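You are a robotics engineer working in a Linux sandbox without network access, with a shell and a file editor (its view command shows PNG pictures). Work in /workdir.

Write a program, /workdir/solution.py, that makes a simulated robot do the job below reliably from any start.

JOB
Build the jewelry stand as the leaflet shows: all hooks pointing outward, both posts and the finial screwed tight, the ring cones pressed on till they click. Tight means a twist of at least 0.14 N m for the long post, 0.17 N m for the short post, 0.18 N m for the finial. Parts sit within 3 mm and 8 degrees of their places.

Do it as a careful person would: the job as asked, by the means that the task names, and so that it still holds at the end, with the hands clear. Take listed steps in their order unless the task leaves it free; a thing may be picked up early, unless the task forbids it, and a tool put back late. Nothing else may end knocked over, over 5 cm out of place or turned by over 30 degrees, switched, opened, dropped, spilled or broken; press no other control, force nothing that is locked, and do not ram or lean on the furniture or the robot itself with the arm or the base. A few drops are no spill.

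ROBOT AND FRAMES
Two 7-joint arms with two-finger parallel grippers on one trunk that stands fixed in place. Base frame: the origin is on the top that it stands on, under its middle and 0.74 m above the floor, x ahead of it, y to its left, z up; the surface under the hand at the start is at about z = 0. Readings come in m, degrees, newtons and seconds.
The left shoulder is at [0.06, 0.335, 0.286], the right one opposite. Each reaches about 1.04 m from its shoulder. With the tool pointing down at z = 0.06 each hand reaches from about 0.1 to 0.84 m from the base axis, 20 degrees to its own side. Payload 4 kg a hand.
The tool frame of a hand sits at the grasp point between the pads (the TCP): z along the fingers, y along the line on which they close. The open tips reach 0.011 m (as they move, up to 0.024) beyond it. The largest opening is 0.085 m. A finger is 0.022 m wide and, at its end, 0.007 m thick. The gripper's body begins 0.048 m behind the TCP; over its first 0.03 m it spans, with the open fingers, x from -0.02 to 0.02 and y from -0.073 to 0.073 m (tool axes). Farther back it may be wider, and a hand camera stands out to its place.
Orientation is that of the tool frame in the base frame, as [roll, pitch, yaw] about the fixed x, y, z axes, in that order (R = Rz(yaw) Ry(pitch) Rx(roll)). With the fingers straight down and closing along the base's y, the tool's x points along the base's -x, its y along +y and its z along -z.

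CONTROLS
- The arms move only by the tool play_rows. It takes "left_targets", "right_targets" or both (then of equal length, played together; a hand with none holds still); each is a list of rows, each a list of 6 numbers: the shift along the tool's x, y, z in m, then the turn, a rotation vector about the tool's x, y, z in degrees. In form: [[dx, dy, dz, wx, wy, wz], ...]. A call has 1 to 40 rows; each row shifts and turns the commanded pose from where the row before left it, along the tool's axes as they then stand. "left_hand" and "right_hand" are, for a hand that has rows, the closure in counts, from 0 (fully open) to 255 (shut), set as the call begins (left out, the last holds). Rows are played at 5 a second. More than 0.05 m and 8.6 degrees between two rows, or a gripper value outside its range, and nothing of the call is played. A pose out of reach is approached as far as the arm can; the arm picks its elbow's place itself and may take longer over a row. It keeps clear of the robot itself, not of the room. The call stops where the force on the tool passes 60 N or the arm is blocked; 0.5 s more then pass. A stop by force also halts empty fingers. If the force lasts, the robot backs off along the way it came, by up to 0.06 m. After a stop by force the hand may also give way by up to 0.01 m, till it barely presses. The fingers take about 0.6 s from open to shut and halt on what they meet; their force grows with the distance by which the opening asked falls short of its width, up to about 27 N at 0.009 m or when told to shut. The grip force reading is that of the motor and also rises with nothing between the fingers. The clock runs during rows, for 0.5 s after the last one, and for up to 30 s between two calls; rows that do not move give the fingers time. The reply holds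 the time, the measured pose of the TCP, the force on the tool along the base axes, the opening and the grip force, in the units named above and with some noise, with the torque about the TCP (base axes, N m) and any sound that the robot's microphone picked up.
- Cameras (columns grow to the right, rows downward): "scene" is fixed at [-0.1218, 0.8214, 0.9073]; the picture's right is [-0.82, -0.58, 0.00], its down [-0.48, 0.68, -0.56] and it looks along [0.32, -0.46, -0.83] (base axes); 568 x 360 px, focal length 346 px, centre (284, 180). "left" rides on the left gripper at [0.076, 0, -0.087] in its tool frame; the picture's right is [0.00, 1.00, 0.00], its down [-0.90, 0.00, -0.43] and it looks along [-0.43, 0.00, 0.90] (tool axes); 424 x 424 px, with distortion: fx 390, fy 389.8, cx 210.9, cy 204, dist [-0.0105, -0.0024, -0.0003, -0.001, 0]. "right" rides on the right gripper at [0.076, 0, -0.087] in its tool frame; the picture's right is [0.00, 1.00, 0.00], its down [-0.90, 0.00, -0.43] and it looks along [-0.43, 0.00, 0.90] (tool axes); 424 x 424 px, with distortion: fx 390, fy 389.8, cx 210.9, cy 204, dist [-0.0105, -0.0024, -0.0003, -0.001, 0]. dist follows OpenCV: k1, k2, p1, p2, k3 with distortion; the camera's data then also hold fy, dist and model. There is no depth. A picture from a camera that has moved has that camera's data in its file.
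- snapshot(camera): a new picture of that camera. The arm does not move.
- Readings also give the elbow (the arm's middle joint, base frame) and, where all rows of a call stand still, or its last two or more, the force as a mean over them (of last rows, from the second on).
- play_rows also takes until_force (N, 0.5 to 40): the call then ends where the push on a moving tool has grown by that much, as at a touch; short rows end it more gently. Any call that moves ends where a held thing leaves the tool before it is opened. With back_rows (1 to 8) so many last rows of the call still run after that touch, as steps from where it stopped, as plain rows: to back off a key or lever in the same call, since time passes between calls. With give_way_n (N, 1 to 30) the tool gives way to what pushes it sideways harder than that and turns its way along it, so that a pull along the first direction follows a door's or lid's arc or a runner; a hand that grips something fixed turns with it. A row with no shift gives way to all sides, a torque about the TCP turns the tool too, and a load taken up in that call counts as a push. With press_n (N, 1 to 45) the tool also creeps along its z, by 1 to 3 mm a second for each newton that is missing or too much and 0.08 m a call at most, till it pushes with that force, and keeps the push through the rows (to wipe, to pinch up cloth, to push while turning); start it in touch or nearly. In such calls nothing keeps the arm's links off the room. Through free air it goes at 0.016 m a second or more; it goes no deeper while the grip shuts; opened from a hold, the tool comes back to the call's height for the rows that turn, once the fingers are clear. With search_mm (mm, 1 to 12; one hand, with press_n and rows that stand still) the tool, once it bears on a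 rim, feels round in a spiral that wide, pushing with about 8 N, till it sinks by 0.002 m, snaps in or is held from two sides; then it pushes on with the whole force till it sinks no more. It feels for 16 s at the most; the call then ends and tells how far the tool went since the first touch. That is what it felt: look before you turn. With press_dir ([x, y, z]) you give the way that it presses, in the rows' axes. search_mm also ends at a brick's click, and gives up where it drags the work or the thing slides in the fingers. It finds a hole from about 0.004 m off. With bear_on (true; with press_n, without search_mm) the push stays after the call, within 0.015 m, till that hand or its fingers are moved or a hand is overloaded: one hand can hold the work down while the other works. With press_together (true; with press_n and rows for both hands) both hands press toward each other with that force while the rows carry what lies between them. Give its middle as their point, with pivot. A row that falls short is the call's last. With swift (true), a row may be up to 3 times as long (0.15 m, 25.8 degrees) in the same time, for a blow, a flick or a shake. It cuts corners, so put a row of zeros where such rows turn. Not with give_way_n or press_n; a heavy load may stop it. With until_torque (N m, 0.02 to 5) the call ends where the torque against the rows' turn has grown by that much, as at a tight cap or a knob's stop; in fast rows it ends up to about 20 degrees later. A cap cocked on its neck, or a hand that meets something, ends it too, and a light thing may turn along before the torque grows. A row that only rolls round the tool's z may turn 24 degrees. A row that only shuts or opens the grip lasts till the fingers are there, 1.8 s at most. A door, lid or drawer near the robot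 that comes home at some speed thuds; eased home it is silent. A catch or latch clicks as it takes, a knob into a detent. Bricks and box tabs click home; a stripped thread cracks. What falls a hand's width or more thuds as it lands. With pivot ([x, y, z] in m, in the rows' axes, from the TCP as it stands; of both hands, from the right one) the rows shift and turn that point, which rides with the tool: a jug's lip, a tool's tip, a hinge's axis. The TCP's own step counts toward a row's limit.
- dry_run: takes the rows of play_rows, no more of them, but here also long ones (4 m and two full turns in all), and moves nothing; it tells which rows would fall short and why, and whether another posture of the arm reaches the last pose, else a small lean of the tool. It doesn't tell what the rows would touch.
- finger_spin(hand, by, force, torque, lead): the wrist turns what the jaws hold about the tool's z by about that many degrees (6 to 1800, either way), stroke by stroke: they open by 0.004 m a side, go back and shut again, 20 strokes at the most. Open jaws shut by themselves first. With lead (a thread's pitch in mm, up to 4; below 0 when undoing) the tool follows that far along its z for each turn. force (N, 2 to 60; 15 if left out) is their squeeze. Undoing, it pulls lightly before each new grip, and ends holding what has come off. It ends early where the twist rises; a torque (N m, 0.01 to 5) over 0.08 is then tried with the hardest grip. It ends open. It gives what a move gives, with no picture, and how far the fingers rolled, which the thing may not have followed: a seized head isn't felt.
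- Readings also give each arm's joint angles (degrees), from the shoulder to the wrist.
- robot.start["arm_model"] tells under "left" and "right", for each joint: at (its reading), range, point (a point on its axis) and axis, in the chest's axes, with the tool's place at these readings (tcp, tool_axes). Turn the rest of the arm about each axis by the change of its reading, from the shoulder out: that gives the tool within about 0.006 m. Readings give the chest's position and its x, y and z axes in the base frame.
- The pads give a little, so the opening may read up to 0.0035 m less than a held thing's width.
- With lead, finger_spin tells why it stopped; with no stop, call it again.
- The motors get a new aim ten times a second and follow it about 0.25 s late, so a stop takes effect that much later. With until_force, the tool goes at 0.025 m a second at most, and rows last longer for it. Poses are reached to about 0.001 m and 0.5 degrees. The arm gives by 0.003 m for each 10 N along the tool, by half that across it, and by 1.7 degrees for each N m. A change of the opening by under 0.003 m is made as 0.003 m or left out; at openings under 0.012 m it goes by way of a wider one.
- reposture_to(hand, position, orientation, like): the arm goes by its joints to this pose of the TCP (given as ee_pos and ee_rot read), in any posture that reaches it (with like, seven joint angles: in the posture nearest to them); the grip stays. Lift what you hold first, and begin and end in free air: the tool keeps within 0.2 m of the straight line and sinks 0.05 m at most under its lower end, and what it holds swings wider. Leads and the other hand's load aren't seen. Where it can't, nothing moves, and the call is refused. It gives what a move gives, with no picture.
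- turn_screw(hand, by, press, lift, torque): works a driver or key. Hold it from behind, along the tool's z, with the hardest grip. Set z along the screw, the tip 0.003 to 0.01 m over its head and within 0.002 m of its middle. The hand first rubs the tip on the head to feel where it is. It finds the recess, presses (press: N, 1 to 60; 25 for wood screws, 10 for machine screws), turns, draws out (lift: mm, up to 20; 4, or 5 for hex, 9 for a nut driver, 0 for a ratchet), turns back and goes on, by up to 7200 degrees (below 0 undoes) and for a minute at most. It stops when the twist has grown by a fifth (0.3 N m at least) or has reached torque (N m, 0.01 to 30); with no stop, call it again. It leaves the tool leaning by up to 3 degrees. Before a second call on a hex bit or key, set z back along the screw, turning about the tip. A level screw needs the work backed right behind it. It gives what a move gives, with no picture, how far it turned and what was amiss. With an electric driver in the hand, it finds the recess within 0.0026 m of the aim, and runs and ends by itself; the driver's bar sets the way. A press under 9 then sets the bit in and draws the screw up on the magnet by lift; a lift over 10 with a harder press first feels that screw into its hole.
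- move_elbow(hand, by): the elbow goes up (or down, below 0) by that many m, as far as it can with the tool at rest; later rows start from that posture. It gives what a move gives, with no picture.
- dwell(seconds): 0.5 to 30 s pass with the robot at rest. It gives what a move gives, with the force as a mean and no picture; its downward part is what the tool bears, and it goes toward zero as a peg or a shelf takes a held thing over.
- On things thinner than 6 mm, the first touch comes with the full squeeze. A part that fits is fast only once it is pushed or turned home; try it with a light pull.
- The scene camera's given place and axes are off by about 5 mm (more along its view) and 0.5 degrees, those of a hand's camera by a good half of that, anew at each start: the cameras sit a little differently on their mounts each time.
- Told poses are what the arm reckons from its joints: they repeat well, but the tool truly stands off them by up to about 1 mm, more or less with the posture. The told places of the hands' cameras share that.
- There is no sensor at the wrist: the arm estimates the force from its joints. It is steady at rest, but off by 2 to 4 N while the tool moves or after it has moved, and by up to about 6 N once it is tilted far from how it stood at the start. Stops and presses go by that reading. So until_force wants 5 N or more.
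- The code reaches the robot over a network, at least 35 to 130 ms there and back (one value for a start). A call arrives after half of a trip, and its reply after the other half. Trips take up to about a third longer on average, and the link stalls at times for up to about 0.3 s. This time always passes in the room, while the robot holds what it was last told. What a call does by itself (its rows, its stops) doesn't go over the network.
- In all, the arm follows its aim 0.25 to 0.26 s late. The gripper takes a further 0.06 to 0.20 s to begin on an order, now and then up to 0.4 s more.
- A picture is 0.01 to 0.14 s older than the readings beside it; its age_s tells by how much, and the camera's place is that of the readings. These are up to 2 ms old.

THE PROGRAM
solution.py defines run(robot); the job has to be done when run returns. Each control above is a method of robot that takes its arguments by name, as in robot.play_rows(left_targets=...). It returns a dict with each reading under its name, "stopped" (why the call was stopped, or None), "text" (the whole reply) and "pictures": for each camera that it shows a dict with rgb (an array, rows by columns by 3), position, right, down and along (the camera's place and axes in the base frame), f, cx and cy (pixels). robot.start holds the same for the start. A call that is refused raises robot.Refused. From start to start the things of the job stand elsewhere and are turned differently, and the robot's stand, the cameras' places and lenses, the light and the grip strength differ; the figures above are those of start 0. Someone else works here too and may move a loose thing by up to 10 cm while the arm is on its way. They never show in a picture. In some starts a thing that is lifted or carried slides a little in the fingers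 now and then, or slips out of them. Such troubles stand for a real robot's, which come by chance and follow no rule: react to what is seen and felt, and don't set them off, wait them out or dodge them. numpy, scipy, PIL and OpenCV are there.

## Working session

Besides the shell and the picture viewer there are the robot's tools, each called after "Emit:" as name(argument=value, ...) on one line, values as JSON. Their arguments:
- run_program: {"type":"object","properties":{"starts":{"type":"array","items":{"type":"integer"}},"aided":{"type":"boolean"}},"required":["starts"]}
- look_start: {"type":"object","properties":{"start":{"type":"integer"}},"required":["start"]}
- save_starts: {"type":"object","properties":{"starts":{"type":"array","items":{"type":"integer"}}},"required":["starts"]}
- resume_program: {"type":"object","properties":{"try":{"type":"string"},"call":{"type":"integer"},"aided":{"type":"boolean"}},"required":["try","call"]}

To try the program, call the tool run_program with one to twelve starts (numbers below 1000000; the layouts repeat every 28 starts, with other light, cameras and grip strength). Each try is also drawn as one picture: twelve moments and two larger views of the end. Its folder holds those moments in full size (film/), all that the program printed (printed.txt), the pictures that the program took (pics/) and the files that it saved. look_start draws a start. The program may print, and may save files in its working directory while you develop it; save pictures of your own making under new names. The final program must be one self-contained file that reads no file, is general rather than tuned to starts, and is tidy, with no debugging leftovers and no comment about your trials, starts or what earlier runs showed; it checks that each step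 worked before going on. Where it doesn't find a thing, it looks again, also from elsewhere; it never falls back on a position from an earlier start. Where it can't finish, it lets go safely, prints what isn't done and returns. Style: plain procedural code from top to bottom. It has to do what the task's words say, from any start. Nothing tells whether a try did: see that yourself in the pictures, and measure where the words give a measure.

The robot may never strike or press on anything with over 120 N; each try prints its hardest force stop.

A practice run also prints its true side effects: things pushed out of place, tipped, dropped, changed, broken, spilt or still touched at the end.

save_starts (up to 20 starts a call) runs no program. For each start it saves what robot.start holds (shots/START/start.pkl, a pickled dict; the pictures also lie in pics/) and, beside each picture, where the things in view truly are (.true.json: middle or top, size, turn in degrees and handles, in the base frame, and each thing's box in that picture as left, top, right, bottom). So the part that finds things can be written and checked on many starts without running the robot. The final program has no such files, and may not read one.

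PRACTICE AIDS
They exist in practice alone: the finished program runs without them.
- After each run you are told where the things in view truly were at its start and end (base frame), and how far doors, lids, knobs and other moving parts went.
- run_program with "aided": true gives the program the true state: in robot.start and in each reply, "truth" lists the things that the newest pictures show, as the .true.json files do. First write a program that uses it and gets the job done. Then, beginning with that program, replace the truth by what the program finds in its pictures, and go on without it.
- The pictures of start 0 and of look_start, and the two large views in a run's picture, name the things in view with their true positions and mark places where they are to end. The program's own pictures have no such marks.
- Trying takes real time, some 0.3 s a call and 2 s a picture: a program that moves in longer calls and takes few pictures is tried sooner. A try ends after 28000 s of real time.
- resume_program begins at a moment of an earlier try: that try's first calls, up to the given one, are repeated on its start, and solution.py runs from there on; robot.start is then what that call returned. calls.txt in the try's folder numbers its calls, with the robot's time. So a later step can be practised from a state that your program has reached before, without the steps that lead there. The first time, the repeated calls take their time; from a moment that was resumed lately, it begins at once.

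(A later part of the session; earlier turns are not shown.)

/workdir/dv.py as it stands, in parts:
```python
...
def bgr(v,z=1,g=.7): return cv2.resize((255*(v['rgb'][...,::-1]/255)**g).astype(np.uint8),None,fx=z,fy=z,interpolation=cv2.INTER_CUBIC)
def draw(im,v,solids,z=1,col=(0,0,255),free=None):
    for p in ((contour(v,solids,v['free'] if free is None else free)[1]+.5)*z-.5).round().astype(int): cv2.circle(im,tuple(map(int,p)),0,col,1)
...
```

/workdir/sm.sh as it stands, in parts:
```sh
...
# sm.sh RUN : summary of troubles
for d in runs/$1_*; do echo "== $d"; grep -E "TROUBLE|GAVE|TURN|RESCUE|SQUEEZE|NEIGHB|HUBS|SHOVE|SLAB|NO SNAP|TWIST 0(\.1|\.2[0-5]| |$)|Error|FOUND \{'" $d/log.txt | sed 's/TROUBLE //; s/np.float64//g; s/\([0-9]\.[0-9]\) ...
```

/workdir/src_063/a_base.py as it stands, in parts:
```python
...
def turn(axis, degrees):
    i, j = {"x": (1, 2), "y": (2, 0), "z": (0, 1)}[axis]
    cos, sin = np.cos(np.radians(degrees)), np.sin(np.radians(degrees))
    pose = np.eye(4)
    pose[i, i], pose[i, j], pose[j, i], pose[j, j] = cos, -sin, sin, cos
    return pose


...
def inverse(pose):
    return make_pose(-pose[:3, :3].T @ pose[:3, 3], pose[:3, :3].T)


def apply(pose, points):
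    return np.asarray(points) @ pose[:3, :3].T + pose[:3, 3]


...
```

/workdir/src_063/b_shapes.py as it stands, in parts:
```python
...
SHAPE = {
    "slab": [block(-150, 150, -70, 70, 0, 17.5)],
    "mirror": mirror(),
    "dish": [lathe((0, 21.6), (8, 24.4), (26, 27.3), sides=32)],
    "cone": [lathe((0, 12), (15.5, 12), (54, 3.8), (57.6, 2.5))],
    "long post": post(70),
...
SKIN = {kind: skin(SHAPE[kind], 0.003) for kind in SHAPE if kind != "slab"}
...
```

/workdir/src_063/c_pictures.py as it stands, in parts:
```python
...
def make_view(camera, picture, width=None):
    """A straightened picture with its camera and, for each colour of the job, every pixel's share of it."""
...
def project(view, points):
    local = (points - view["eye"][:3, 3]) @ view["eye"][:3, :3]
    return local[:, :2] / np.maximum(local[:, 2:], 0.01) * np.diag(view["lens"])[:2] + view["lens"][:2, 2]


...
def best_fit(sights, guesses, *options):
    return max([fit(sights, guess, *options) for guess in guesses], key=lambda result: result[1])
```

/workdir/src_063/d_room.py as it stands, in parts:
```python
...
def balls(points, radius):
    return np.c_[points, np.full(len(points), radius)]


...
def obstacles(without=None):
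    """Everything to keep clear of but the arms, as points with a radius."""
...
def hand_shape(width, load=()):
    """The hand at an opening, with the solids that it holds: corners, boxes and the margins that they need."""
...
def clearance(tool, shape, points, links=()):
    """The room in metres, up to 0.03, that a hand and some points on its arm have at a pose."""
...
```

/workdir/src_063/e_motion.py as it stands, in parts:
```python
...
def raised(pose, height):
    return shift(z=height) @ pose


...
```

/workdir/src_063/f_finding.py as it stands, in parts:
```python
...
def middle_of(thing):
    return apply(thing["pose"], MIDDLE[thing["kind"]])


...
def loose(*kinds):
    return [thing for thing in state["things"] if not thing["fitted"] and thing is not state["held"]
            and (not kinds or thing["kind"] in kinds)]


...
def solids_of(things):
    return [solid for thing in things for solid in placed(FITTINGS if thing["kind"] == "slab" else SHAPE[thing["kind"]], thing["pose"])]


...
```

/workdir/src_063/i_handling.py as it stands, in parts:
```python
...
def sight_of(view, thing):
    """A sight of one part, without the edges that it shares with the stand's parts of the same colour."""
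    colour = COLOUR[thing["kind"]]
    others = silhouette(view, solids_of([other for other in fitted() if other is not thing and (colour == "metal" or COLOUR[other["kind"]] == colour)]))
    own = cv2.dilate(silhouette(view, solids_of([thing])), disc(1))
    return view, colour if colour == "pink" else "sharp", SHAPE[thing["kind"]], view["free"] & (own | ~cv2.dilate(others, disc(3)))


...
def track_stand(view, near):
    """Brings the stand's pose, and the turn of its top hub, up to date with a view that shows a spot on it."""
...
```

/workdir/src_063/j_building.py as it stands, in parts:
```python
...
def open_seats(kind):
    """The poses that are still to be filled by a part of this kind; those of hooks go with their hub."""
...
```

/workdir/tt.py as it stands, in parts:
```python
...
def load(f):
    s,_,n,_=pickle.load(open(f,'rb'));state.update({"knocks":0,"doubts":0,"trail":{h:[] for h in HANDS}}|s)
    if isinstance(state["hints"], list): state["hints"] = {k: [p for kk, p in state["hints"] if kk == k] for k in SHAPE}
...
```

View /workdir/tmp/m.png

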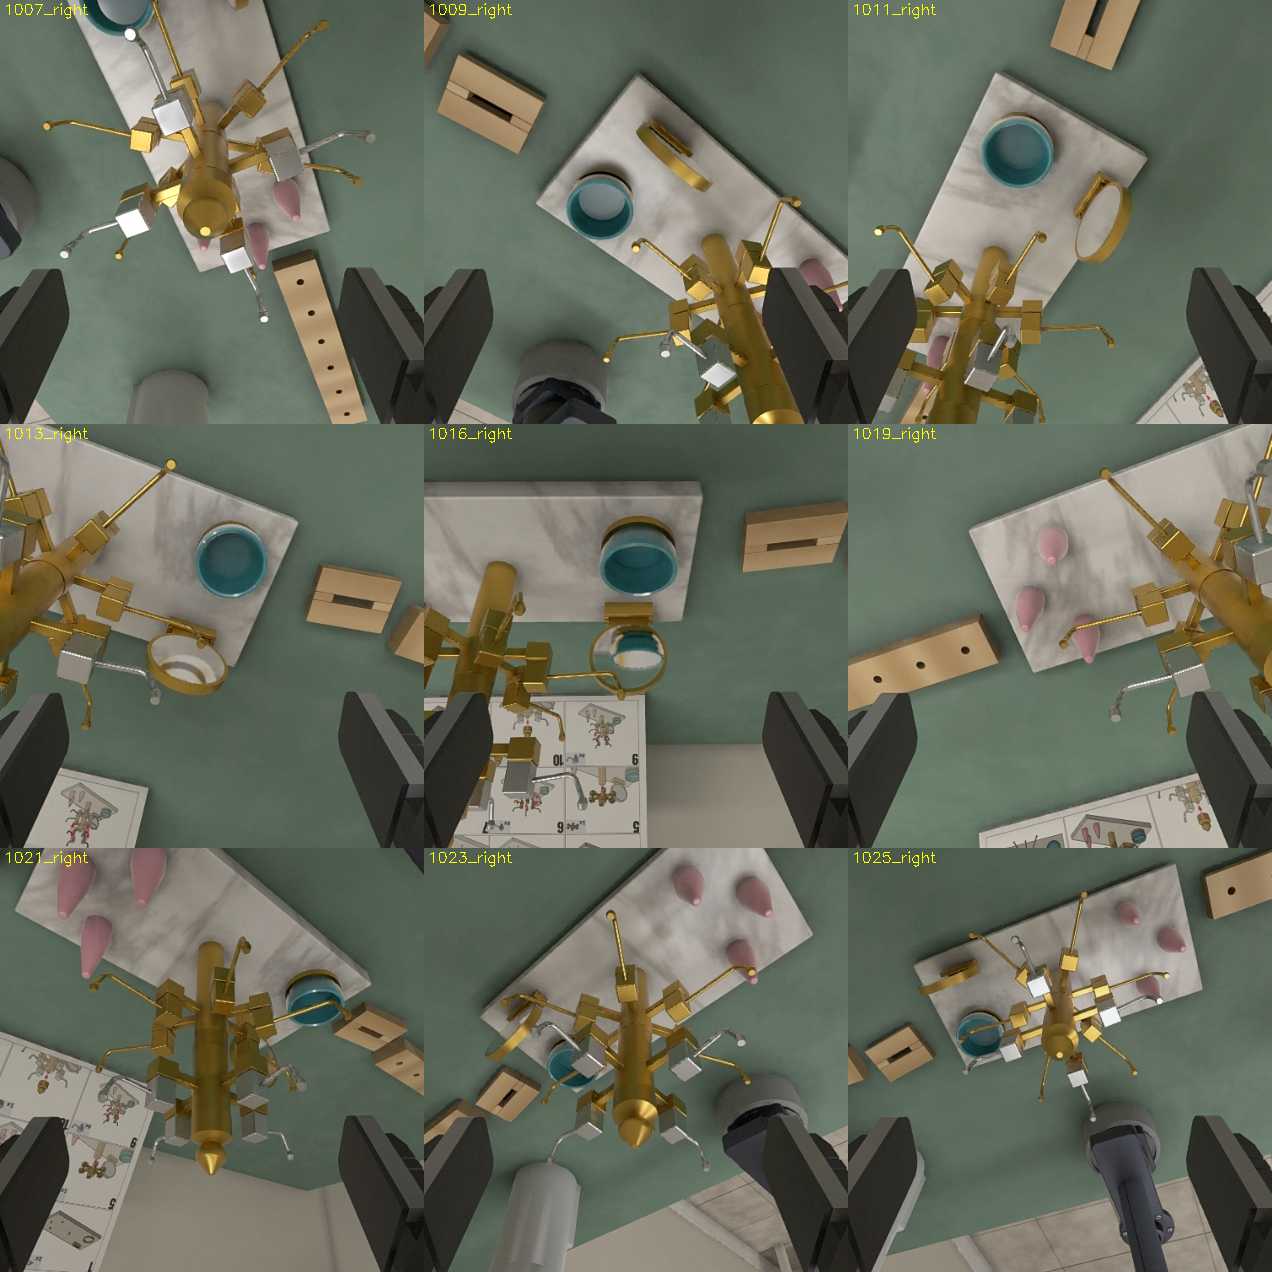

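```bash
cd /workdir && cat tt.py | head -60; cat t76.py; sed -n 1,221p src/c_pictures.py | grep -n "^def \|^[A-Z_]* =" ; grep -n "def look_at" -A32 src/g_survey.py src/f_finding.py | cut -d- -f3- | head -60
```

```text
exec(open('dv.py').read())
def note(*a):
    if os.environ.get('V'): print(*a)
def checkpoint(*a,**k): pass
def load(f):
    s,_,n,_=pickle.load(open(f,'rb'));state.update({"knocks":0,"doubts":0,"trail":{h:[] for h in HANDS}}|s)
    if isinstance(state["hints"], list): state["hints"] = {k: [p for kk, p in state["hints"] if kk == k] for k in SHAPE}
def last(run): return sorted(glob.glob(f'runs/{run}/c*.pkl'))[-1]
def show(kind,steps): return steps and [(s["hand"][0], [i for i, g in enumerate(GRASPS[kind]) if g is s["grasp"]], s["skew"], round(s["cost"]), s["pose"][:2, 3].round(2).tolist()) for s in steps]
def dump(*kinds):
    for t in state['things']:
        if not kinds or t['kind'] in kinds: print(t['kind'],t['pose'][:3,3].round(3),'fit' if t['fitted'] else '', round(t.get('match',0),2), round(t.get('trust',0),2), 'z',t['pose'][:3,2].round(2),'x',t['pose'][:3,0].round(2))
def why(thing,poses,label,fits=False):
    pts={h:with_other_arm(obstacles(without=thing),h) for h in HANDS}
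    for h in HANDS:
        out=[]
        for i,g in enumerate(GRASPS[thing['kind']]):
            if fits and not g['fits']: continue
            c,j=reach_costs(h,g,np.array(poses))
            for k in np.flatnonzero(np.isfinite(c)):
                out.append((i,round(c[k]),round(1000*posture_clearance(h,j[k,0],g['shape'],pts[h])),round(1000*posture_clearance(h,j[k,1],OPEN_HAND,pts[h]))))
        print(label,h,sorted(out,key=lambda o:-min(o[2],o[3]))[:8])
exec(open('tt.py').read())
from PIL import Image
load('runs/064_start2802/c0067.pkl')
def pic(n,w):
    p=json.load(open(f'runs/063_start2802/pics/{n}_right.json')); p['rgb']=np.array(Image.open(f'runs/063_start2802/pics/{n}_right.png').convert('RGB'))
    return make_view('right',p,w)
m=loose('mirror')[0]; v=pic('092',0.085); os.environ['V']='1'
spot_part(m,v); print(v['tool'],m['pose'])
g=min(GRASPS['mirror'],key=lambda g:gap(m['pose']@g['tool'],v['tool'])[1])
ims=[]
im=bgr(v,3); draw(im,v,solids_of([m]),3); ims.append(im[300:1100,480:800])
state['held']=m; m.update(hand='right',grasp=g,grip=inverse(g['tool']),width=.008)
for n in ('099','107','114'):
    v=pic(n,0.008); m['pose']=v['tool']@m['grip']; nom=v['tool']@inverse(g['tool'])
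    seat=nearest_seat('mirror',m['pose']); track_stand(v,seat[:3,3]); print(measure_grip(v),v['tool'][:3,3], nearest_seat('mirror',m['pose'])[:3,3])
    im=bgr(v,3); draw(im,v,placed(SHAPE['mirror'],nom),3,(255,0,0)); draw(im,v,solids_of([m]),3); draw(im,v,solids_of([state['slab']]),3,(0,255,0)); ims.append(im[300:1100,480:800])
cv2.imwrite('tmp/m.png',np.hstack(ims))
5:def ramp(values, low, high):
9:def disc(radius):
13:def tidy(mask, radius):
18:def table_tint(camera, view, tint, light):
35:def told_eye(picture):
39:def make_view(camera, picture, width=None):
68:def views_of(shots):
73:def aim_view(view, camera, told):
84:def project(view, points):
89:def back_project(view, pixels, height):
96:def paint(outlines, size):
103:def silhouette(view, solids):
107:def pick_pixels(image, pixels):
114:def sample(image, pixels):
118:def contour(view, solids, free):
140:def creases(view, box, free):
155:def find_sharp_edges(view, pixels, normals, reach):
169:def find_edges(view, colour, pixels, normals, reach):
186:def fit(sights, pose, play, frame=None, reaches=(8, 5, 3, 2)):
220:def best_fit(sights, guesses, *options):

    """Takes a picture of a spot from a side that has not been used lately, or as nearly as it can along an axis.

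    The row tells where in the picture the spot shall lie."""
    hands, options = [state["held"]["hand"]] if state["held"] else hands, []
    for hand in hands:
        aim = apply(state["mount"][hand], [0, row * distance, distance])
        for yaw in range(0, 360, 20):
            for lean in (0, 12, -12, 24, -30):
                tool = shift(*spot) @ turn("z", yaw) @ turn("y", 180 + lean) @ shift(*-aim)
                eye = apply(tool, state["mount"][hand][:3, 3])
                stale = sum(np.linalg.norm(eye - earlier) < 0.4 * distance for earlier in state["eyes"][-6:])
                cost = 4 * abs(lean - 40 * max(row, 0)) + 300 * stale - 1000 * abs((eye - spot) @ along) / distance
                options += [(cost + effort(hand, joints), hand, joints, eye) for joints in postures(hand, tool)]
    points = {hand: with_other_arm(obstacles(), hand) for hand in hands}
    for _, hand, joints, eye in sorted(options, key=lambda option: option[0]):
        high = points[hand][points[hand][:, 2] > spot[2] + 0.06]
        blocked = (cKDTree(np.linspace(spot, eye, 20)).query(high[:, :3])[0] < high[:, 3] + 0.015).any()
        if not blocked and posture_clearance(hand, joints, OPEN_HAND, points[hand]) > 0.02:
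            use(hand)
            travel(hand, joints)
            if not state["held"]:
                open_jaws(hand)
            state["eyes"].append(eye)
            return look(hand)
    raise Trouble("there is no place to look from")


def examine(kind, spot):
    """Looks from two sides for a part that may lie askew or on something."""
    others = [thing for thing in state["things"] if thing["fitted"] or np.linalg.norm(middle_of(thing) - spot) > 0.025]
    seen = [(view, usable_pixels(view, others)) for view in [look_at(spot, 0.28) for _ in range(2)]]
    around = placed([lathe((0, 75), (40, 75))], shift(*spot[:2]))
```

```bash
cd /workdir && ls runs/064_start2810/*.pkl | head -20; cat > t77.py <<'E'
exec(open('tt.py').read())
from PIL import Image
load(sorted(glob.glob('runs/064_start2810/c*.pkl'))[0])
def pic(n,w):
    p=json.load(open(f'runs/063_start2810/pics/{n}.json')); p['rgb']=np.array(Image.open(f'runs/063_start2810/pics/{n}.png').convert('RGB'))
    return make_view(n.split('_')[1],p,w)
m=loose('mirror')[0]; m.update(fitted=True,pose=open_seats('mirror')[0])
ims=[]
for n in ('095_right','097_right','113_left','121_left','123_left','1009_right','1025_right'):
    v=pic(n,.085)
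    try: track_stand(v,m['pose'][:3,3])
    except Trouble as e: print(e)
    s=[sight_of(v,m)]
    p,match,_=best_fit(s,[m['pose']@turn('x',a) for a in (0,4,-4)],(0.5,0.5,0.5,4,2,2),m['pose'])
    print(n,round(match,2),Rotation.from_matrix((inverse(m['pose'])@p)[:3,:3]).as_rotvec(degrees=True).round(1))
    im=bgr(v,3); draw(im,v,solids_of([m]),3); c=project(v,middle_of(m)[None])[0]*3; x,y=np.clip(c.astype(int)-200,0,1272-400); ims.append(im[y:y+400,x:x+400])
ims.append(0*ims[0])
cv2.imwrite('tmp/m.png',np.vstack([np.hstack(ims[:4]),np.hstack(ims[4:])]))
E
python t77.py
```

```text
runs/064_start2810/c0044.pkl
runs/064_start2810/c0052.pkl
runs/064_start2810/c0058.pkl
runs/064_start2810/c0064.pkl
runs/064_start2810/c0066.pkl
runs/064_start2810/c0075.pkl
runs/064_start2810/v001.pkl
runs/064_start2810/v002.pkl
runs/064_start2810/v003.pkl
runs/064_start2810/v004.pkl
runs/064_start2810/v005.pkl
runs/064_start2810/v006.pkl
runs/064_start2810/v007.pkl
runs/064_start2810/v008.pkl
runs/064_start2810/v009.pkl
runs/064_start2810/v010.pkl
runs/064_start2810/v011.pkl
runs/064_start2810/v012.pkl
runs/064_start2810/v013.pkl
runs/064_start2810/v014.pkl
095_right 0.99 [0.4 0.4 0.2]
097_right 0.75 [ 0.  -0.1  0.2]
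113_left 0.85 [-0.  -0.4 -0.2]
the stand does not look as expected
121_left 0.98 [-3.5  0.2  0.1]
123_left 0.76 [-3.4 -0.3 -0.2]
1009_right 0.9 [-4.1 -0.2  0. ]
1025_right 0.78 [-4.2 -0.   0.1]
```

View /workdir/tmp/m.png

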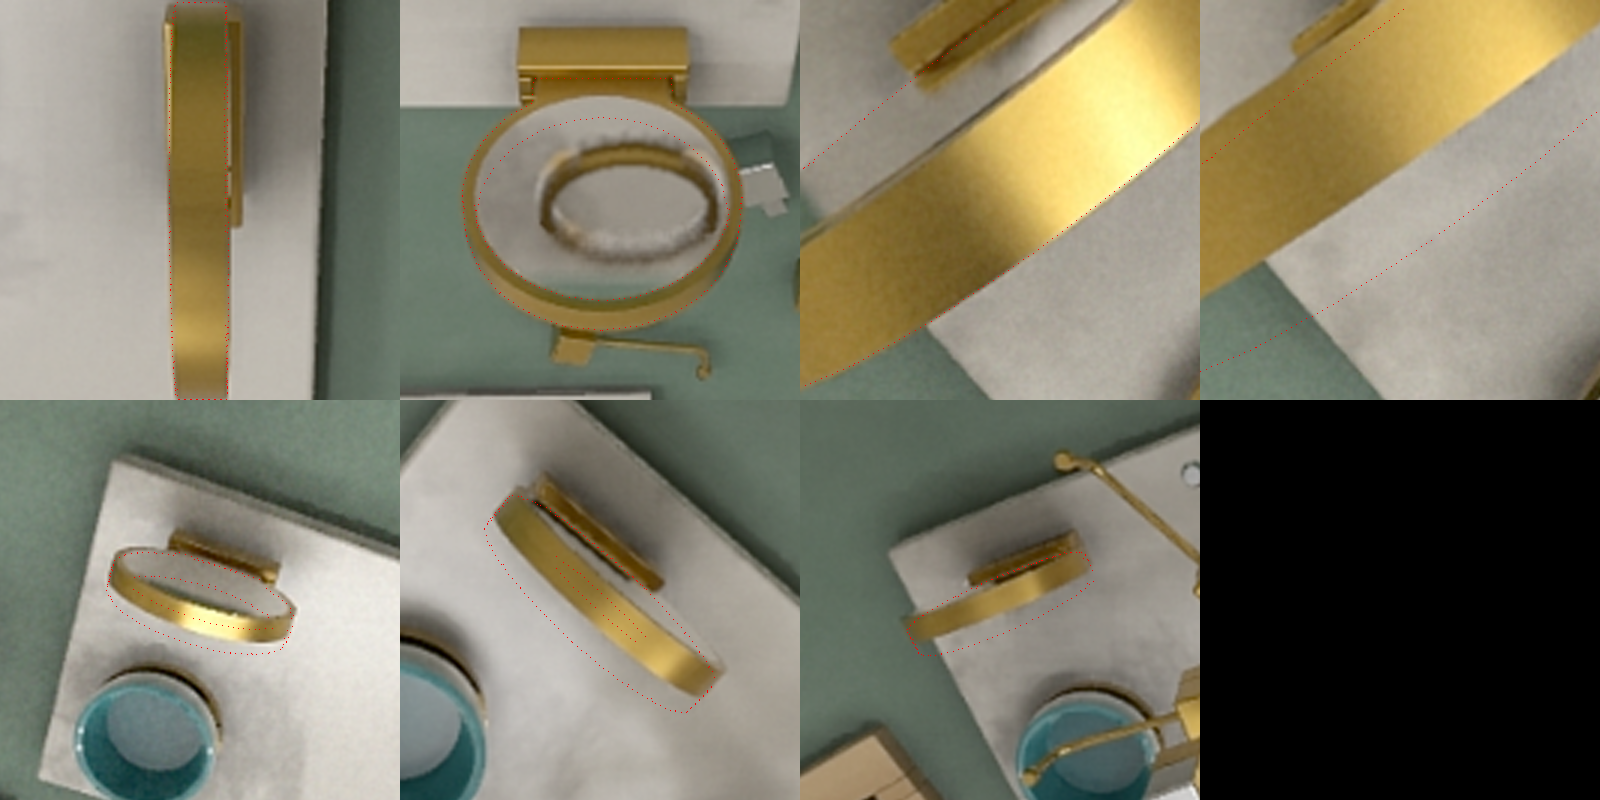

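```bash
cd /workdir && sed -n 1,139p src/d_room.py | grep -v '^$' | head -110; cat >> t77.py <<'E'
v=pic('113_left',.0546); tool=raised(v['tool'],-0.06)
print(tool.round(3))
pts=obstacles()
mp=apply(m['pose'],np.vstack(SHAPE['mirror']))
loc=1000*apply(inverse(tool),mp)
top=loc[loc[:,2]<-35]
print(np.unique(top.round(0),axis=0)[::3])
for w in (.0546,.0646):
    print([round(1000*clearance(tool,[s],pts),1) for s in hand_shape(w)] if isinstance(hand_shape(w),list) else clearance(tool,hand_shape(w),pts))
E
python t77.py | tail -32
```

```text
# ---------------------------------------------------------------- the room: table edges, the leaflet and low clutter
def grid(step, *heights):
    return np.stack(np.meshgrid(np.arange(-0.4, 1.1, step), np.arange(-1.2, 1.2, step), heights), -1).reshape(-1, 3)
def balls(points, radius):
    return np.c_[points, np.full(len(points), radius)]
def column(start, end, radius):
    return balls(np.linspace(start, end, 24), radius)
ROBOT_BODY = np.vstack([balls(skin([lathe((0, 50), (45, 50)), block(-100, 67, -27, 27, 45, 106)], 0.008), 0.004),
                        column((0, 0, 0.1), (-0.25, 0, 0.8), 0.035),
                        *[column(SHOULDER[hand] * [1, 1, 0], SHOULDER[hand], 0.05) for hand in HANDS]])
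FEET = cKDTree([(0, 0), SHOULDER["left"][:2], SHOULDER["right"][:2]])
FINE_GRID = grid(0.004, 0.001)
WITHIN_REACH = np.array([cell for cell in grid(0.02, 0) if 0.06 < FEET.query(cell[:2])[0] < 0.8])
def bare_table(view):
    return tidy((view["table"] > 0.5) & view["free"], 4)
def widen_table(view):
    """Adds what a view shows of the table to its known outline. Past the outline there may be a wall, except behind the robot."""
    shown = back_project(view, np.argwhere(bare_table(view)[::3, ::3])[:, ::-1] * 3.0, 0)[:, :2]
    points = np.vstack([state["table"], shown[np.linalg.norm(shown, axis=1) < 1.5]])
    hull = ConvexHull(points)
    state["table"], state["edges"] = points[hull.vertices], hull.equations
    state["walls"] = hull.equations[hull.equations[:, 0] > -0.6]
def inside(points, edges):
    """How far some points lie inside the nearest of some edges."""
    return -(points[:, :2] @ edges[:, :2].T + edges[:, 2]).max(1)
def leeway(points):
    """How far inside the table's edges a part would stay if it fell from some points and bounced."""
    return inside(points, state["edges"]) - 0.5 * points[:, 2]
def map_leaflet(slab, views):
    """Places the leaflet, as an obstacle, on the large patch of the table that is always hidden by something pale."""
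    cells = grid(0.01, 0)
    local = np.abs(apply(inverse(slab), cells))
    cells = cells[(inside(cells, state["edges"]) > 0.03) & (local[:, :2] > [0.17, 0.09]).any(1) & (local.max(1) < 0.55)]
    hidden, bare = np.zeros((2, len(cells)), bool)
    for view in views:
        hidden |= pick_pixels(view["free"] & view["pale"], project(view, cells)) > 0
        bare |= pick_pixels(view["free"] & ~cv2.dilate(view["pale"], disc(1)), project(view, cells)) > 0
    cells = cells[hidden & ~bare & (FEET.query(cells[:, :2])[0] > 0.14)]
    crowd = cKDTree(cells).query_ball_point(cells, 0.12, return_length=True)
    if len(cells) == 0 or crowd.max() < 150:
        return
    core = cells[crowd > 0.8 * crowd.max()].mean(0)
    cells, options = cells[np.linalg.norm(cells - core, axis=1) < 0.28], []
    for yaw in heading(core - slab[:3, 3]) + np.arange(-50, 50):
        local = apply(turn("z", -yaw), cells)
        front = np.percentile(local[:, 0], 1.5)
        foot = local[local[:, 0] < front + 0.03, 1]
        options.append((len(foot), turn("z", yaw) @ shift(front, np.median(foot))))
    pose = max(options, key=lambda option: option[0])[1]
    pose = fit([(view, "marble", LEAFLET, view["free"]) for view in views], pose, (10, 10, 0.1, 0.1, 0.1, 3), reaches=(16, 10, 5))[0]
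    state["leaflet"] = apply(pose, skin(LEAFLET, 0.012))
def map_clutter(view):
    """Notes where a view shows something low on the table that is not a known part, such as a rack."""
    known = silhouette(view, [solid for thing in state["things"] for solid in placed(SHAPE[thing["kind"]], thing["pose"])])
    coloured = (sum(view[colour] for colour in ("wood", "metal", "pink", "teal")) > 0.5) & ~cv2.dilate(known, disc(5))
    stray = tidy(coloured, 2) | tidy(view["wood"] > 0.5, 3)
    near = np.flatnonzero(np.abs(FINE_GRID[:, :2] - view["eye"][:2, 3]).max(1) < 0.45)
    on_slab = (np.abs(apply(inverse(state["slab"]["pose"]), FINE_GRID[near])[:, :2]) < [0.15, 0.07]).all(1)
    near = near[(inside(FINE_GRID[near], state["edges"]) > 0.02) & ~on_slab]
    low, high = project(view, FINE_GRID[near]), project(view, FINE_GRID[near] + [0, 0, 0.013])
    usable = view["free"] & ~view["pale"] & (stray | ~known)
    shown = (pick_pixels(usable, low) > 0) & (pick_pixels(usable, high) > 0)
    state["clutter"][near[shown]] = (pick_pixels(stray, low) & pick_pixels(stray, high))[shown]
def obstacles(without=None):
    """Everything to keep clear of but the arms, as points with a radius."""
    clutter = FINE_GRID[state["clutter"]]
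    groups = [balls(state["leaflet"], 0.006), balls(clutter + [0, 0, 0.008], 0.002), balls(clutter + [0, 0, 0.016], 0.002)]
    groups += [balls(apply(thing["pose"], SKIN[thing["kind"]]), 0.0005) for thing in state["things"]
               if thing is not without and thing is not state["held"]]
    return np.vstack([ROBOT_BODY, *groups])
def with_other_arm(points, hand, joints=None):
    """Adds the other arm to some obstacles: in a given posture, or else parked."""
    other = OTHER[hand]
    elbow, wrist, tool = arm_chain(other, state["rest"][other] if joints is None else joints)
    return np.vstack([points, column(SHOULDER[other], elbow, 0.07), column(elbow, wrist, 0.055), column(wrist, tool[:3, 3], 0.1)])
def hand_shape(width, load=()):
    """The hand at an opening, with the solids that it holds: corners, boxes and the margins that they need."""
    solids = pads(width) + finger_links(width) + HAND_BODY + list(load)
    margins = np.array([0.0] * 2 + [0.001] * 4 + [0.004] * len(HAND_BODY) + [0.0] * len(load))
    low, high = np.array([solid.min(0) for solid in solids]), np.array([solid.max(0) for solid in solids])
    return {"corners": np.vstack(solids), "corner margins": np.repeat(margins, [len(solid) for solid in solids]),
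            "middles": (low + high) / 2, "halves": (high - low) / 2, "margins": margins}
def floor_room(tools, shape):
    """The room that a hand has above the table, counted five times over as the table's height is well known."""
    heights = tools[..., 2, :3] @ shape["corners"].T + tools[..., 2, 3:]
    return 5 * (heights - shape["corner margins"] - 0.001).min(-1)
def clearance(tool, shape, points, links=()):
    """The room in metres, up to 0.03, that a hand and some points on its arm have at a pose."""
    corners = apply(tool, shape["corners"])
    room = min(0.03, floor_room(tool, shape), inside(corners, state["walls"]).min())
    high = points[points[:, 2] > 0.1]
    for link in links:
        room = min(room, (np.linalg.norm(high[:, :3] - link, axis=1) - high[:, 3]).min() - 0.05, inside(link[None], state["walls"])[0] - 0.05)
    points = points[points[:, 2] + points[:, 3] > corners[:, 2].min() - 0.03]
    points = points[np.abs(points[:, 0] - tool[0, 3]) < 0.45]
    local = (points[:, :3] - tool[:3, 3]) @ tool[:3, :3]
    near = (np.abs(local[:, 0]) < 0.13 + points[:, 3]) & (np.abs(local[:, 1]) < 0.11 + points[:, 3]) & (local[:, 2] < 0.15)
    local, radii = local[near].T.copy(), points[near, 3]
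    for middle, half, margin in zip(shape["middles"], shape["halves"], shape["margins"]):
        beyond = np.abs(local - middle[:, None]) - half[:, None]
        distances = np.sqrt((np.maximum(beyond, 0) ** 2).sum(0)) + np.minimum(beyond.max(0), 0)
        room = min(room, (distances - radii).min(initial=1) - margin)
    return room
def posture_clearance(hand, joints, shape, points):
    elbow, wrist, tool = arm_chain(hand, joints)
    return clearance(tool, shape, points, (elbow, (elbow + wrist) / 2, (elbow + 3 * wrist) / 4))
095_right 0.99 [0.4 0.4 0.2]
097_right 0.75 [ 0.  -0.1  0.2]
113_left 0.85 [-0.  -0.4 -0.2]
the stand does not look as expected
121_left 0.98 [-3.5  0.2  0.1]
123_left 0.76 [-3.4 -0.3 -0.2]
1009_right 0.9 [-4.1 -0.2  0. ]
1025_right 0.78 [-4.2 -0.   0.1]
[[ 0.835 -0.502 -0.225  0.216]
 [-0.485 -0.865  0.129  0.106]
 [-0.259  0.001 -0.966  0.048]
 [ 0.     0.     0.     1.   ]]
[[ 35. -54. -38.]
 [ 36. -47. -53.]
 [ 38. -41. -59.]
 [ 41. -34. -61.]
 [ 42. -51. -55.]
 [ 44. -49. -54.]
 [ 45. -44. -59.]
 [ 48. -38. -63.]
 [ 51. -31. -67.]
 [ 53. -13. -63.]
 [ 57.  -9. -57.]
 [ 60. -17. -65.]
 [ 64. -13. -59.]
 [ 65.  -1. -46.]
 [ 68.   0. -38.]
 [ 72.  -5. -48.]]
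0.0030523005033868665
0.007716916356651407
```

```bash
cd /workdir && sed -n 95,130p src/b_shapes.py; cat >> t77.py <<'E'
sk=balls(apply(m['pose'],SKIN['mirror']),0)
for w in (.0546,.0646,.085):
  for h in (0,-0.003,0.02,0.04,0.06):
    sh=hand_shape(w); local=apply(inverse(raised(tool,h)),sk[:,:3]).T; out=[]
    for middle,half in zip(sh['middles'],sh['halves']):
        b=np.abs(local-middle[:,None])-half[:,None]; out.append(round(1000*(np.sqrt((np.maximum(b,0)**2).sum(0))+np.minimum(b.max(0),0)).min(),1))
    print(w,h,out)
E
python t77.py | tail -15 | sed 's/np.float64//g; s/[()]//g'
```

```text
def skin(solids, spacing):
    """Points all over the surface of some solids."""
    points = []
    for solid in solids:
        for a, b, c in solid[ConvexHull(solid, qhull_options="QJ").simplices]:
            steps = np.linspace(0, 1, int(max(np.linalg.norm([b - a, c - a, c - b], axis=1)) / spacing) + 2)
            u, v = np.meshgrid(steps, steps)
            inside = u + v < 1.0001
            points.append(a + np.outer(u[inside], b - a) + np.outer(v[inside], c - a))
    points = np.vstack(points)
    return points[np.unique(np.round(points / spacing), axis=0, return_index=True)[1]]


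SKIN = {kind: skin(SHAPE[kind], 0.003) for kind in SHAPE if kind != "slab"}
SKIN["slab"] = np.vstack([skin(SHAPE["slab"], 0.008), skin(FITTINGS, 0.004)])


def tip_reach(width):
    """How far the finger tips reach beyond the TCP at an opening."""
    return np.sqrt(0.0575 ** 2 - (width / 2 - 0.0056) ** 2) - 0.0337


def pads(width):
    half, tip = 500 * width + 0.1, 1000 * tip_reach(width)
    edge = [(5.75 + 5.3 * np.cos(a), tip - 5.3 + 5.3 * np.sin(a)) for a in np.radians([0, 22, 45, 68, 90])] + [(11.05, tip - 37)]
    return [np.array([[sx * x, sy * y, z] for x, z in edge for sx in (1, -1) for y in (half, half + 6.45)]) / 1000 for sy in (1, -1)]


def finger_links(width):
    half, tip = 500 * width, 1000 * tip_reach(width)
    return [solid * [1, side, 1] for side in (1, -1)
            for solid in (block(-8, 8, half + 5, half + 13, tip - 40, tip - 7), block(-14, 14, half + 2, half + 29, tip - 70, tip - 38))]


HAND_BODY = [block(-20, 20, -74, 74, -105, -48), block(-38, 38, -38, 38, -140, -85), block(20, 100, -18, 18, -125, -86),
             block(-57, -20, -25, 25, -128, -86), block(-46, 81, -46, 46, -178, -136), block(-46, 46, -46, 46, -350, -178)]
0.0546 0 [66.1, 35.3, 70.3, 57.8, 34.0, 22.4, 16.6, 20.7, 19.9, 65.4, 68.9, 111.1]
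0.0546 -0.003 [66.1, 35.2, 70.4, 57.5, 34.1, 21.6, 15.6, 17.7, 17.2, 63.6, 66.1, 108.1]
0.0546 0.02 [66.0, 35.3, 70.3, 61.3, 35.2, 27.5, 24.3, 40.7, 38.8, 78.9, 88.3, 130.7]
0.0546 0.04 [66.8, 37.8, 72.0, 65.4, 39.7, 33.8, 38.9, 60.7, 57.9, 94.8, 107.6, 150.4]
0.0546 0.06 [70.8, 42.7, 76.1, 70.9, 44.8, 42.8, 56.5, 80.7, 77.1, 112.0, 126.9, 170.2]
0.0646 0 [68.0, 32.2, 72.3, 60.8, 31.5, 22.4, 16.6, 20.7, 19.9, 65.4, 68.9, 111.1]
0.0646 -0.003 [68.0, 32.2, 72.4, 60.4, 31.6, 21.6, 15.6, 17.7, 17.2, 63.6, 66.1, 108.1]
0.0646 0.02 [67.9, 32.9, 72.6, 64.5, 33.9, 27.5, 24.3, 40.7, 38.8, 78.9, 88.3, 130.7]
0.0646 0.04 [69.7, 36.9, 75.0, 68.5, 38.9, 34.0, 38.9, 60.7, 57.9, 94.8, 107.6, 150.4]
0.0646 0.06 [73.7, 42.1, 79.1, 74.4, 44.2, 43.8, 56.5, 80.7, 77.1, 112.0, 126.9, 170.2]
0.085 0 [71.9, 26.9, 76.7, 67.7, 28.7, 22.4, 16.6, 20.7, 19.9, 65.4, 68.9, 111.1]
0.085 -0.003 [72.0, 26.7, 76.6, 67.1, 28.4, 21.6, 15.6, 17.7, 17.2, 63.6, 66.1, 108.1]
0.085 0.02 [72.8, 30.5, 78.1, 71.4, 33.5, 27.6, 24.3, 40.7, 38.8, 78.9, 88.3, 130.7]
0.085 0.04 [76.1, 35.7, 81.6, 75.5, 38.7, 34.9, 38.9, 60.7, 57.9, 94.8, 107.6, 150.4]
0.085 0.06 [80.0, 40.9, 85.5, 82.9, 44.7, 47.4, 56.5, 80.7, 77.1, 112.0, 126.9, 170.2]
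```

```bash
cd /workdir && cat > solution.py <<'E'
import numpy as np
from scipy.spatial.transform import Rotation as R
def run(robot):
    r=robot.start
    def tell(tag):
        s=robot.snapshot(camera="scene")
        t=s["truth"]; t=t if isinstance(t,list) else sum([v if isinstance(v,list) else [v] for v in t.values()],[])
        print(tag,np.round(r["left_ee_pos"],4),np.round(r["left_ee_rot"],1),np.round(r["left_ft_force"],1),r["stopped"],[str(x)[:110] for x in t if "mirror" in str(x)[:40] and "rack" not in str(x)[:40]][:1])
    tell("start")
    for d in (0.03,0.01,0.006,0.006,0.004,0.004):
        M=R.from_euler("xyz",r["left_ee_rot"],degrees=True).as_matrix()
        r=robot.play_rows(left_targets=[list(M.T@[0,0,-d/3])+[0,0,0]]*3,until_force=8); tell(d)
    r=robot.play_rows(left_targets=[[0]*6],left_hand=61); tell("open")
    robot.snapshot(camera="right")
    r=robot.play_rows(left_targets=[list(M.T@[0,0,0.012])+[0,0,0]]*5); tell("up")
E
```

```text
(no output)
```

Emit:
resume_program(try="063_start2810", call=90, aided=true)

```text
start 2810: the program ran to its end; ended at 234 s after 18 calls; force stops 0; side effects: none; picture: runs/065_start2810/film.png
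truly, at the start (base frame, m): marble slab middle [0.24, 0.0, 0.016], turned -90.0 degrees; earring dish middle [0.536, 0.275, 0.013], turned -109.0 degrees; two-sided mirror middle [0.216, 0.224, 0.041], turned -81.0 degrees; six-way hub middle [0.416, -0.305, 0.013], turned -85.0 degrees; long hook middle [0.454, 0.114, 0.007], turned 75.0 degrees; long hook middle [0.304, -0.335, 0.007], turned -84.0 degrees; long hook middle [0.116, -0.109, 0.007], turned -8.0 degrees; long hook middle [0.193, -0.241, 0.007], turned 113.0 degrees; long hook middle [0.24, -0.502, 0.007], turned -105.0 degrees; long hook middle [0.182, -0.391, 0.007], turned 121.0 degrees; four-way hub middle [0.415, 0.215, 0.013], turned -90.0 degrees; short hook middle [-0.007, 0.237, 0.007], turned -45.0 degrees; short hook middle [0.358, 0.133, 0.007], turned -67.0 degrees; short hook middle [0.123, 0.169, 0.007], turned -160.0 degrees; short hook middle [0.21, 0.535, 0.007], turned -17.0 degrees; ring cone middle [0.4, -0.015, 0.008], turned -47.0 degrees
truly, at the end (base frame, m): marble slab middle [0.24, 0.0, 0.016], turned -90.0 degrees; earring dish middle [0.212, 0.108, 0.031], turned -140.0 degrees; two-sided mirror middle [0.286, 0.1, 0.059], turned -90.0 degrees; six-way hub middle [0.416, -0.305, 0.013], turned -85.0 degrees; long hook middle [0.304, -0.335, 0.007], turned -84.0 degrees; long hook middle [0.116, -0.109, 0.007], turned -8.0 degrees; long hook middle [0.193, -0.241, 0.007], turned 113.0 degrees; long hook middle [0.24, -0.502, 0.007], turned -105.0 degrees; long hook middle [0.182, -0.391, 0.007], turned 121.0 degrees; four-way hub middle [0.415, 0.215, 0.013], turned -90.0 degrees; short hook middle [-0.007, 0.237, 0.007], turned -45.0 degrees; short hook middle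 [0.123, 0.169, 0.007], turned -160.0 degrees; short hook middle [0.21, 0.535, 0.007], turned -17.0 degrees; ring cone middle [0.39, -0.19, 0.008], turned 131.0 degrees; ring cone middle [0.404, -0.42, 0.008], turned -54.0 degrees; short post middle [0.32, 0.404, 0.013], turned 85.0 degrees
start [0.2156 0.1056 0.1083] [-180.    15.   -30.1] [0.7 0.5 0.9] None ["{'name': 'two-sided mirror', 'centre': [0.286, 0.1, 0.059], 'size': [0.064, 0.008, 0.082], 'yaw': -90.0, 'tilt"]
0.03 [0.2152 0.106  0.0781] [-180.    15.   -30.1] [ 0.9 -0.7  0.6] None ["{'name': 'two-sided mirror', 'centre': [0.286, 0.1, 0.059], 'size': [0.064, 0.008, 0.082], 'yaw': -90.0, 'tilt"]
0.01 [0.2159 0.1056 0.068 ] [-180.    15.   -30.1] [1.7 1.6 1.2] None ["{'name': 'two-sided mirror', 'centre': [0.286, 0.1, 0.059], 'size': [0.064, 0.008, 0.082], 'yaw': -90.0, 'tilt"]
0.006 [0.2156 0.106  0.0622] [-180.    15.   -30.1] [ 1.8  1.9 -1.6] None ["{'name': 'two-sided mirror', 'centre': [0.286, 0.1, 0.059], 'size': [0.064, 0.008, 0.082], 'yaw': -90.0, 'tilt"]
0.006 [0.2154 0.1058 0.0568] [-180.    15.   -30.1] [ 2.4  2.4 -1. ] None ["{'name': 'two-sided mirror', 'centre': [0.286, 0.1, 0.059], 'size': [0.064, 0.008, 0.082], 'yaw': -90.0, 'tilt"]
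0.004 [0.2154 0.1057 0.0521] [-180.    15.   -30.1] [-0.1  1.7  1.1] None ["{'name': 'two-sided mirror', 'centre': [0.286, 0.1, 0.059], 'size': [0.064, 0.008, 0.082], 'yaw': -90.0, 'tilt"]
0.004 [0.2158 0.1059 0.0491] [-180.    15.   -30.1] [1.4 2.5 2.4] None ["{'name': 'two-sided mirror', 'centre': [0.286, 0.1, 0.059], 'size': [0.064, 0.008, 0.082], 'yaw': -90.0, 'tilt"]
open [0.2158 0.1059 0.049 ] [-180.    15.   -30.1] [1.7 2.1 2.6] None ["{'name': 'two-sided mirror', 'centre': [0.286, 0.1, 0.059], 'size': [0.064, 0.008, 0.082], 'yaw': -90.0, 'tilt"]
up [0.2158 0.106  0.109 ] [-180.    14.9  -30.1] [-0.9  1.3  0.3] None ["{'name': 'two-sided mirror', 'centre': [0.286, 0.1, 0.059], 'size': [0.064, 0.008, 0.082], 'yaw': -90.0, 'tilt"]
```

```bash
cd /workdir && cat > solution.py <<'E'
import numpy as np
def run(robot):
    r=robot.start
    s=robot.snapshot(camera="scene"); robot.snapshot(camera="left")
    t=s["truth"]; t=t if isinstance(t,list) else sum([v if isinstance(v,list) else [v] for v in t.values()],[])
    print(np.round(r["left_ee_pos"],4),np.round(r["left_ee_rot"],1),np.round(r["left_ft_force"],1),r["stopped"],[str(x)[:150] for x in t if "mirror" in str(x)[:40] and "rack" not in str(x)[:40]][:1])
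E
python - <<'E'
import json,numpy as np
for n in ('113_left','121_left'):
    p=json.load(open(f'/workdir/runs/063_start2810/pics/{n}.json')); print({k:np.round(p[k],4).tolist() for k in ('position','right','along')})
E
```

```text
{'position': [0.2985, 0.0588, 0.1729], 'right': [-0.5028, -0.8644, 0.0006], 'along': [-0.5614, 0.326, -0.7606]}
{'position': [0.2978, 0.0603, 0.1753], 'right': [-0.4963, -0.8682, 0.0023], 'along': [-0.5543, 0.3148, -0.7705]}
```

Emit:
resume_program(try="063_start2810", call=93, aided=true)

```text
start 2810: the program ran to its end; ended at 228 s after 2 calls; force stops 0; side effects: jt dish is still touched; picture: runs/066_start2810/film.png
truly, at the start (base frame, m): marble slab middle [0.24, 0.0, 0.016], turned -90.0 degrees; earring dish middle [0.536, 0.275, 0.013], turned -109.0 degrees; two-sided mirror middle [0.216, 0.224, 0.041], turned -81.0 degrees; six-way hub middle [0.416, -0.305, 0.013], turned -85.0 degrees; long hook middle [0.454, 0.114, 0.007], turned 75.0 degrees; long hook middle [0.304, -0.335, 0.007], turned -84.0 degrees; long hook middle [0.116, -0.109, 0.007], turned -8.0 degrees; long hook middle [0.193, -0.241, 0.007], turned 113.0 degrees; long hook middle [0.24, -0.502, 0.007], turned -105.0 degrees; long hook middle [0.182, -0.391, 0.007], turned 121.0 degrees; four-way hub middle [0.415, 0.215, 0.013], turned -90.0 degrees; short hook middle [-0.007, 0.237, 0.007], turned -45.0 degrees; short hook middle [0.358, 0.133, 0.007], turned -67.0 degrees; short hook middle [0.123, 0.169, 0.007], turned -160.0 degrees; short hook middle [0.21, 0.535, 0.007], turned -17.0 degrees; ring cone middle [0.4, -0.015, 0.008], turned -47.0 degrees
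truly, at the end (base frame, m): marble slab middle [0.24, 0.0, 0.016], turned -90.0 degrees; earring dish middle [0.212, 0.108, 0.031], turned -139.0 degrees; two-sided mirror middle [0.288, 0.1, 0.059], turned -90.0 degrees; six-way hub middle [0.416, -0.305, 0.013], turned -85.0 degrees; long hook middle [0.304, -0.335, 0.007], turned -84.0 degrees; long hook middle [0.116, -0.109, 0.007], turned -8.0 degrees; long hook middle [0.193, -0.241, 0.007], turned 113.0 degrees; long hook middle [0.24, -0.502, 0.007], turned -105.0 degrees; long hook middle [0.182, -0.391, 0.007], turned 121.0 degrees; four-way hub middle [0.415, 0.215, 0.013], turned -90.0 degrees; short hook middle [-0.007, 0.237, 0.007], turned -45.0 degrees; short hook middle [0.358, 0.133, 0.007], turned -67.0 degrees; short hook middle [0.123, 0.169, 0.007], turned -160.0 degrees; short hook middle [0.21, 0.535, 0.007], turned -17.0 degrees; ring cone middle [0.39, -0.19, 0.008], turned 131.0 degrees; ring cone middle [0.404, -0.42, 0.008], turned -54.0 degrees
[0.2152 0.1065 0.0489] [179.9  14.2 -29.7] [ 0.7  2.  -0.6] stopped in row 11 (left hand): the force on the tool changed by as much as was asked; the commanded pose now lies on the row's line, as far along as the tool got ["{'name': 'two-sided mirror', 'centre': [0.288, 0.1, 0.059], 'size': [0.064, 0.008, 0.082], 'yaw': -90.0, 'tilt': 3, 'foot_top_z': [0.018, 0.1]}"]
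```

```bash
cd /workdir && cat > solution.py <<'E'
import numpy as np
from scipy.spatial.transform import Rotation as R
def run(robot):
    s,c=np.sin(np.radians(25)),np.cos(np.radians(25))
    M=np.array([[-c,0,-s],[0,1,0],[s,0,-c]]).T
    r=robot.reposture_to(hand="right",position=[0.286+0.06,0.1,0.16],orientation=R.from_matrix(M).as_euler("xyz",degrees=True).tolist())
    r=robot.play_rows(right_targets=[[0]*6],right_hand=255)
    def go(p,n,**k):
        nonlocal r
        M=R.from_euler("xyz",r["right_ee_rot"],degrees=True).as_matrix()
        r=robot.play_rows(right_targets=[list(M.T@(np.array(p)-r["right_ee_pos"])/n)+[0,0,0]]*n,**k)
    for d in (0.06,0.07,0.08,0.09,0.1,0.11,0.12,0.13,0.14):
        go([0.286+d,0.1,0.095],3); go([0.286+d,0.1,0.03],33,until_force=5)
        t=robot.snapshot(camera="scene")["truth"]; t=t if isinstance(t,list) else sum([v if isinstance(v,list) else [v] for v in t.values()],[])
        print(d,np.round(r["right_ee_pos"],4),(1000*M.T@(np.array([0.286,0.1,0.1])-r["right_ee_pos"])).round(1),bool(r["stopped"]),np.round(r["right_ft_force"],1),[(x["centre"],x.get("tilt")) for x in t if x["name"]=="two-sided mirror"][:1])
        go([0.286+d,0.1,0.095],3)
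E
```

```text
(no output)
```

Emit:
resume_program(try="063_start2810", call=77, aided=true)

```text
start 2810: the program ran to its end; ended at 276 s after 38 calls; force stops 1, the hardest at 60 N; side effects: none; picture: runs/067_start2810/film.png
truly, at the start (base frame, m): marble slab middle [0.24, 0.0, 0.016], turned -90.0 degrees; earring dish middle [0.536, 0.275, 0.013], turned -109.0 degrees; two-sided mirror middle [0.216, 0.224, 0.041], turned -81.0 degrees; six-way hub middle [0.416, -0.305, 0.013], turned -85.0 degrees; long hook middle [0.454, 0.114, 0.007], turned 75.0 degrees; long hook middle [0.304, -0.335, 0.007], turned -84.0 degrees; long hook middle [0.116, -0.109, 0.007], turned -8.0 degrees; long hook middle [0.193, -0.241, 0.007], turned 113.0 degrees; long hook middle [0.24, -0.502, 0.007], turned -105.0 degrees; long hook middle [0.182, -0.391, 0.007], turned 121.0 degrees; four-way hub middle [0.415, 0.215, 0.013], turned -90.0 degrees; short hook middle [-0.007, 0.237, 0.007], turned -45.0 degrees; short hook middle [0.358, 0.133, 0.007], turned -67.0 degrees; short hook middle [0.123, 0.169, 0.007], turned -160.0 degrees; short hook middle [0.21, 0.535, 0.007], turned -17.0 degrees; ring cone middle [0.4, -0.015, 0.008], turned -47.0 degrees
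truly, at the end (base frame, m): marble slab middle [0.234, 0.001, 0.016], turned -89.0 degrees; earring dish middle [0.536, 0.275, 0.013], turned -109.0 degrees; two-sided mirror middle [0.275, 0.103, 0.059], turned -89.0 degrees; six-way hub middle [0.416, -0.305, 0.013], turned -85.0 degrees; long hook middle [0.456, 0.115, 0.005], turned 75.0 degrees; long hook middle [0.304, -0.335, 0.007], turned -84.0 degrees; long hook middle [0.116, -0.109, 0.007], turned -8.0 degrees; long hook middle [0.193, -0.241, 0.007], turned 113.0 degrees; long hook middle [0.24, -0.502, 0.007], turned -105.0 degrees; long hook middle [0.182, -0.391, 0.007], turned 121.0 degrees; four-way hub middle [0.415, 0.215, 0.013], turned -90.0 degrees; short hook middle [-0.007, 0.237, 0.007], turned -45.0 degrees; short hook middle [0.123, 0.169, 0.007], turned -160.0 degrees; short hook middle [0.21, 0.535, 0.007], turned -17.0 degrees; ring cone middle [0.4, -0.015, 0.008], turned -47.0 degrees; ring cone middle [0.39, -0.19, 0.008], turned 131.0 degrees
0.06 [0.3469 0.0999 0.0306] [ 25.9   0.1 -88.6] False [1.4 0.8 0.6] [([0.286, 0.1, 0.059], 0)]
0.07 [0.3569 0.1    0.0297] [ 34.5   0.  -93.7] False [0.8 0.1 1.8] [([0.286, 0.1, 0.059], 0)]
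0.08 [0.3679 0.1    0.0298] [ 44.6   0.  -98.2] False [2.  0.8 1.6] [([0.286, 0.1, 0.059], 0)]
0.09 [0.3772 0.1005 0.0294] [  52.8   -0.5 -102.5] False [1.6 2.5 0.8] [([0.286, 0.1, 0.059], 0)]
0.1 [0.3865 0.0997 0.0299] [  61.5    0.3 -106. ] False [-0.5  0.9  4.3] [([0.291, 0.1, 0.059], 4)]
0.11 [0.3953 0.1005 0.0516] [ 78.6  -0.5 -90.1] True [0.7 0.2 0.7] [([0.291, 0.1, 0.059], 4)]
0.12 [0.4065 0.1003 0.06  ] [ 92.3  -0.3 -87.2] True [ 0.9 -0.2  2.3] [([0.291, 0.1, 0.059], 4)]
0.13 [0.4168 0.0997 0.0293] [  88.7    0.3 -119.4] False [1.5 0.8 1.4] [([0.275, 0.103, 0.059], 4)]
0.14 [0.4272 0.1015 0.0332] [  99.7   -1.5 -120.2] False [-0.1 -1.1  5.9] [([0.275, 0.103, 0.059], 4)]
```

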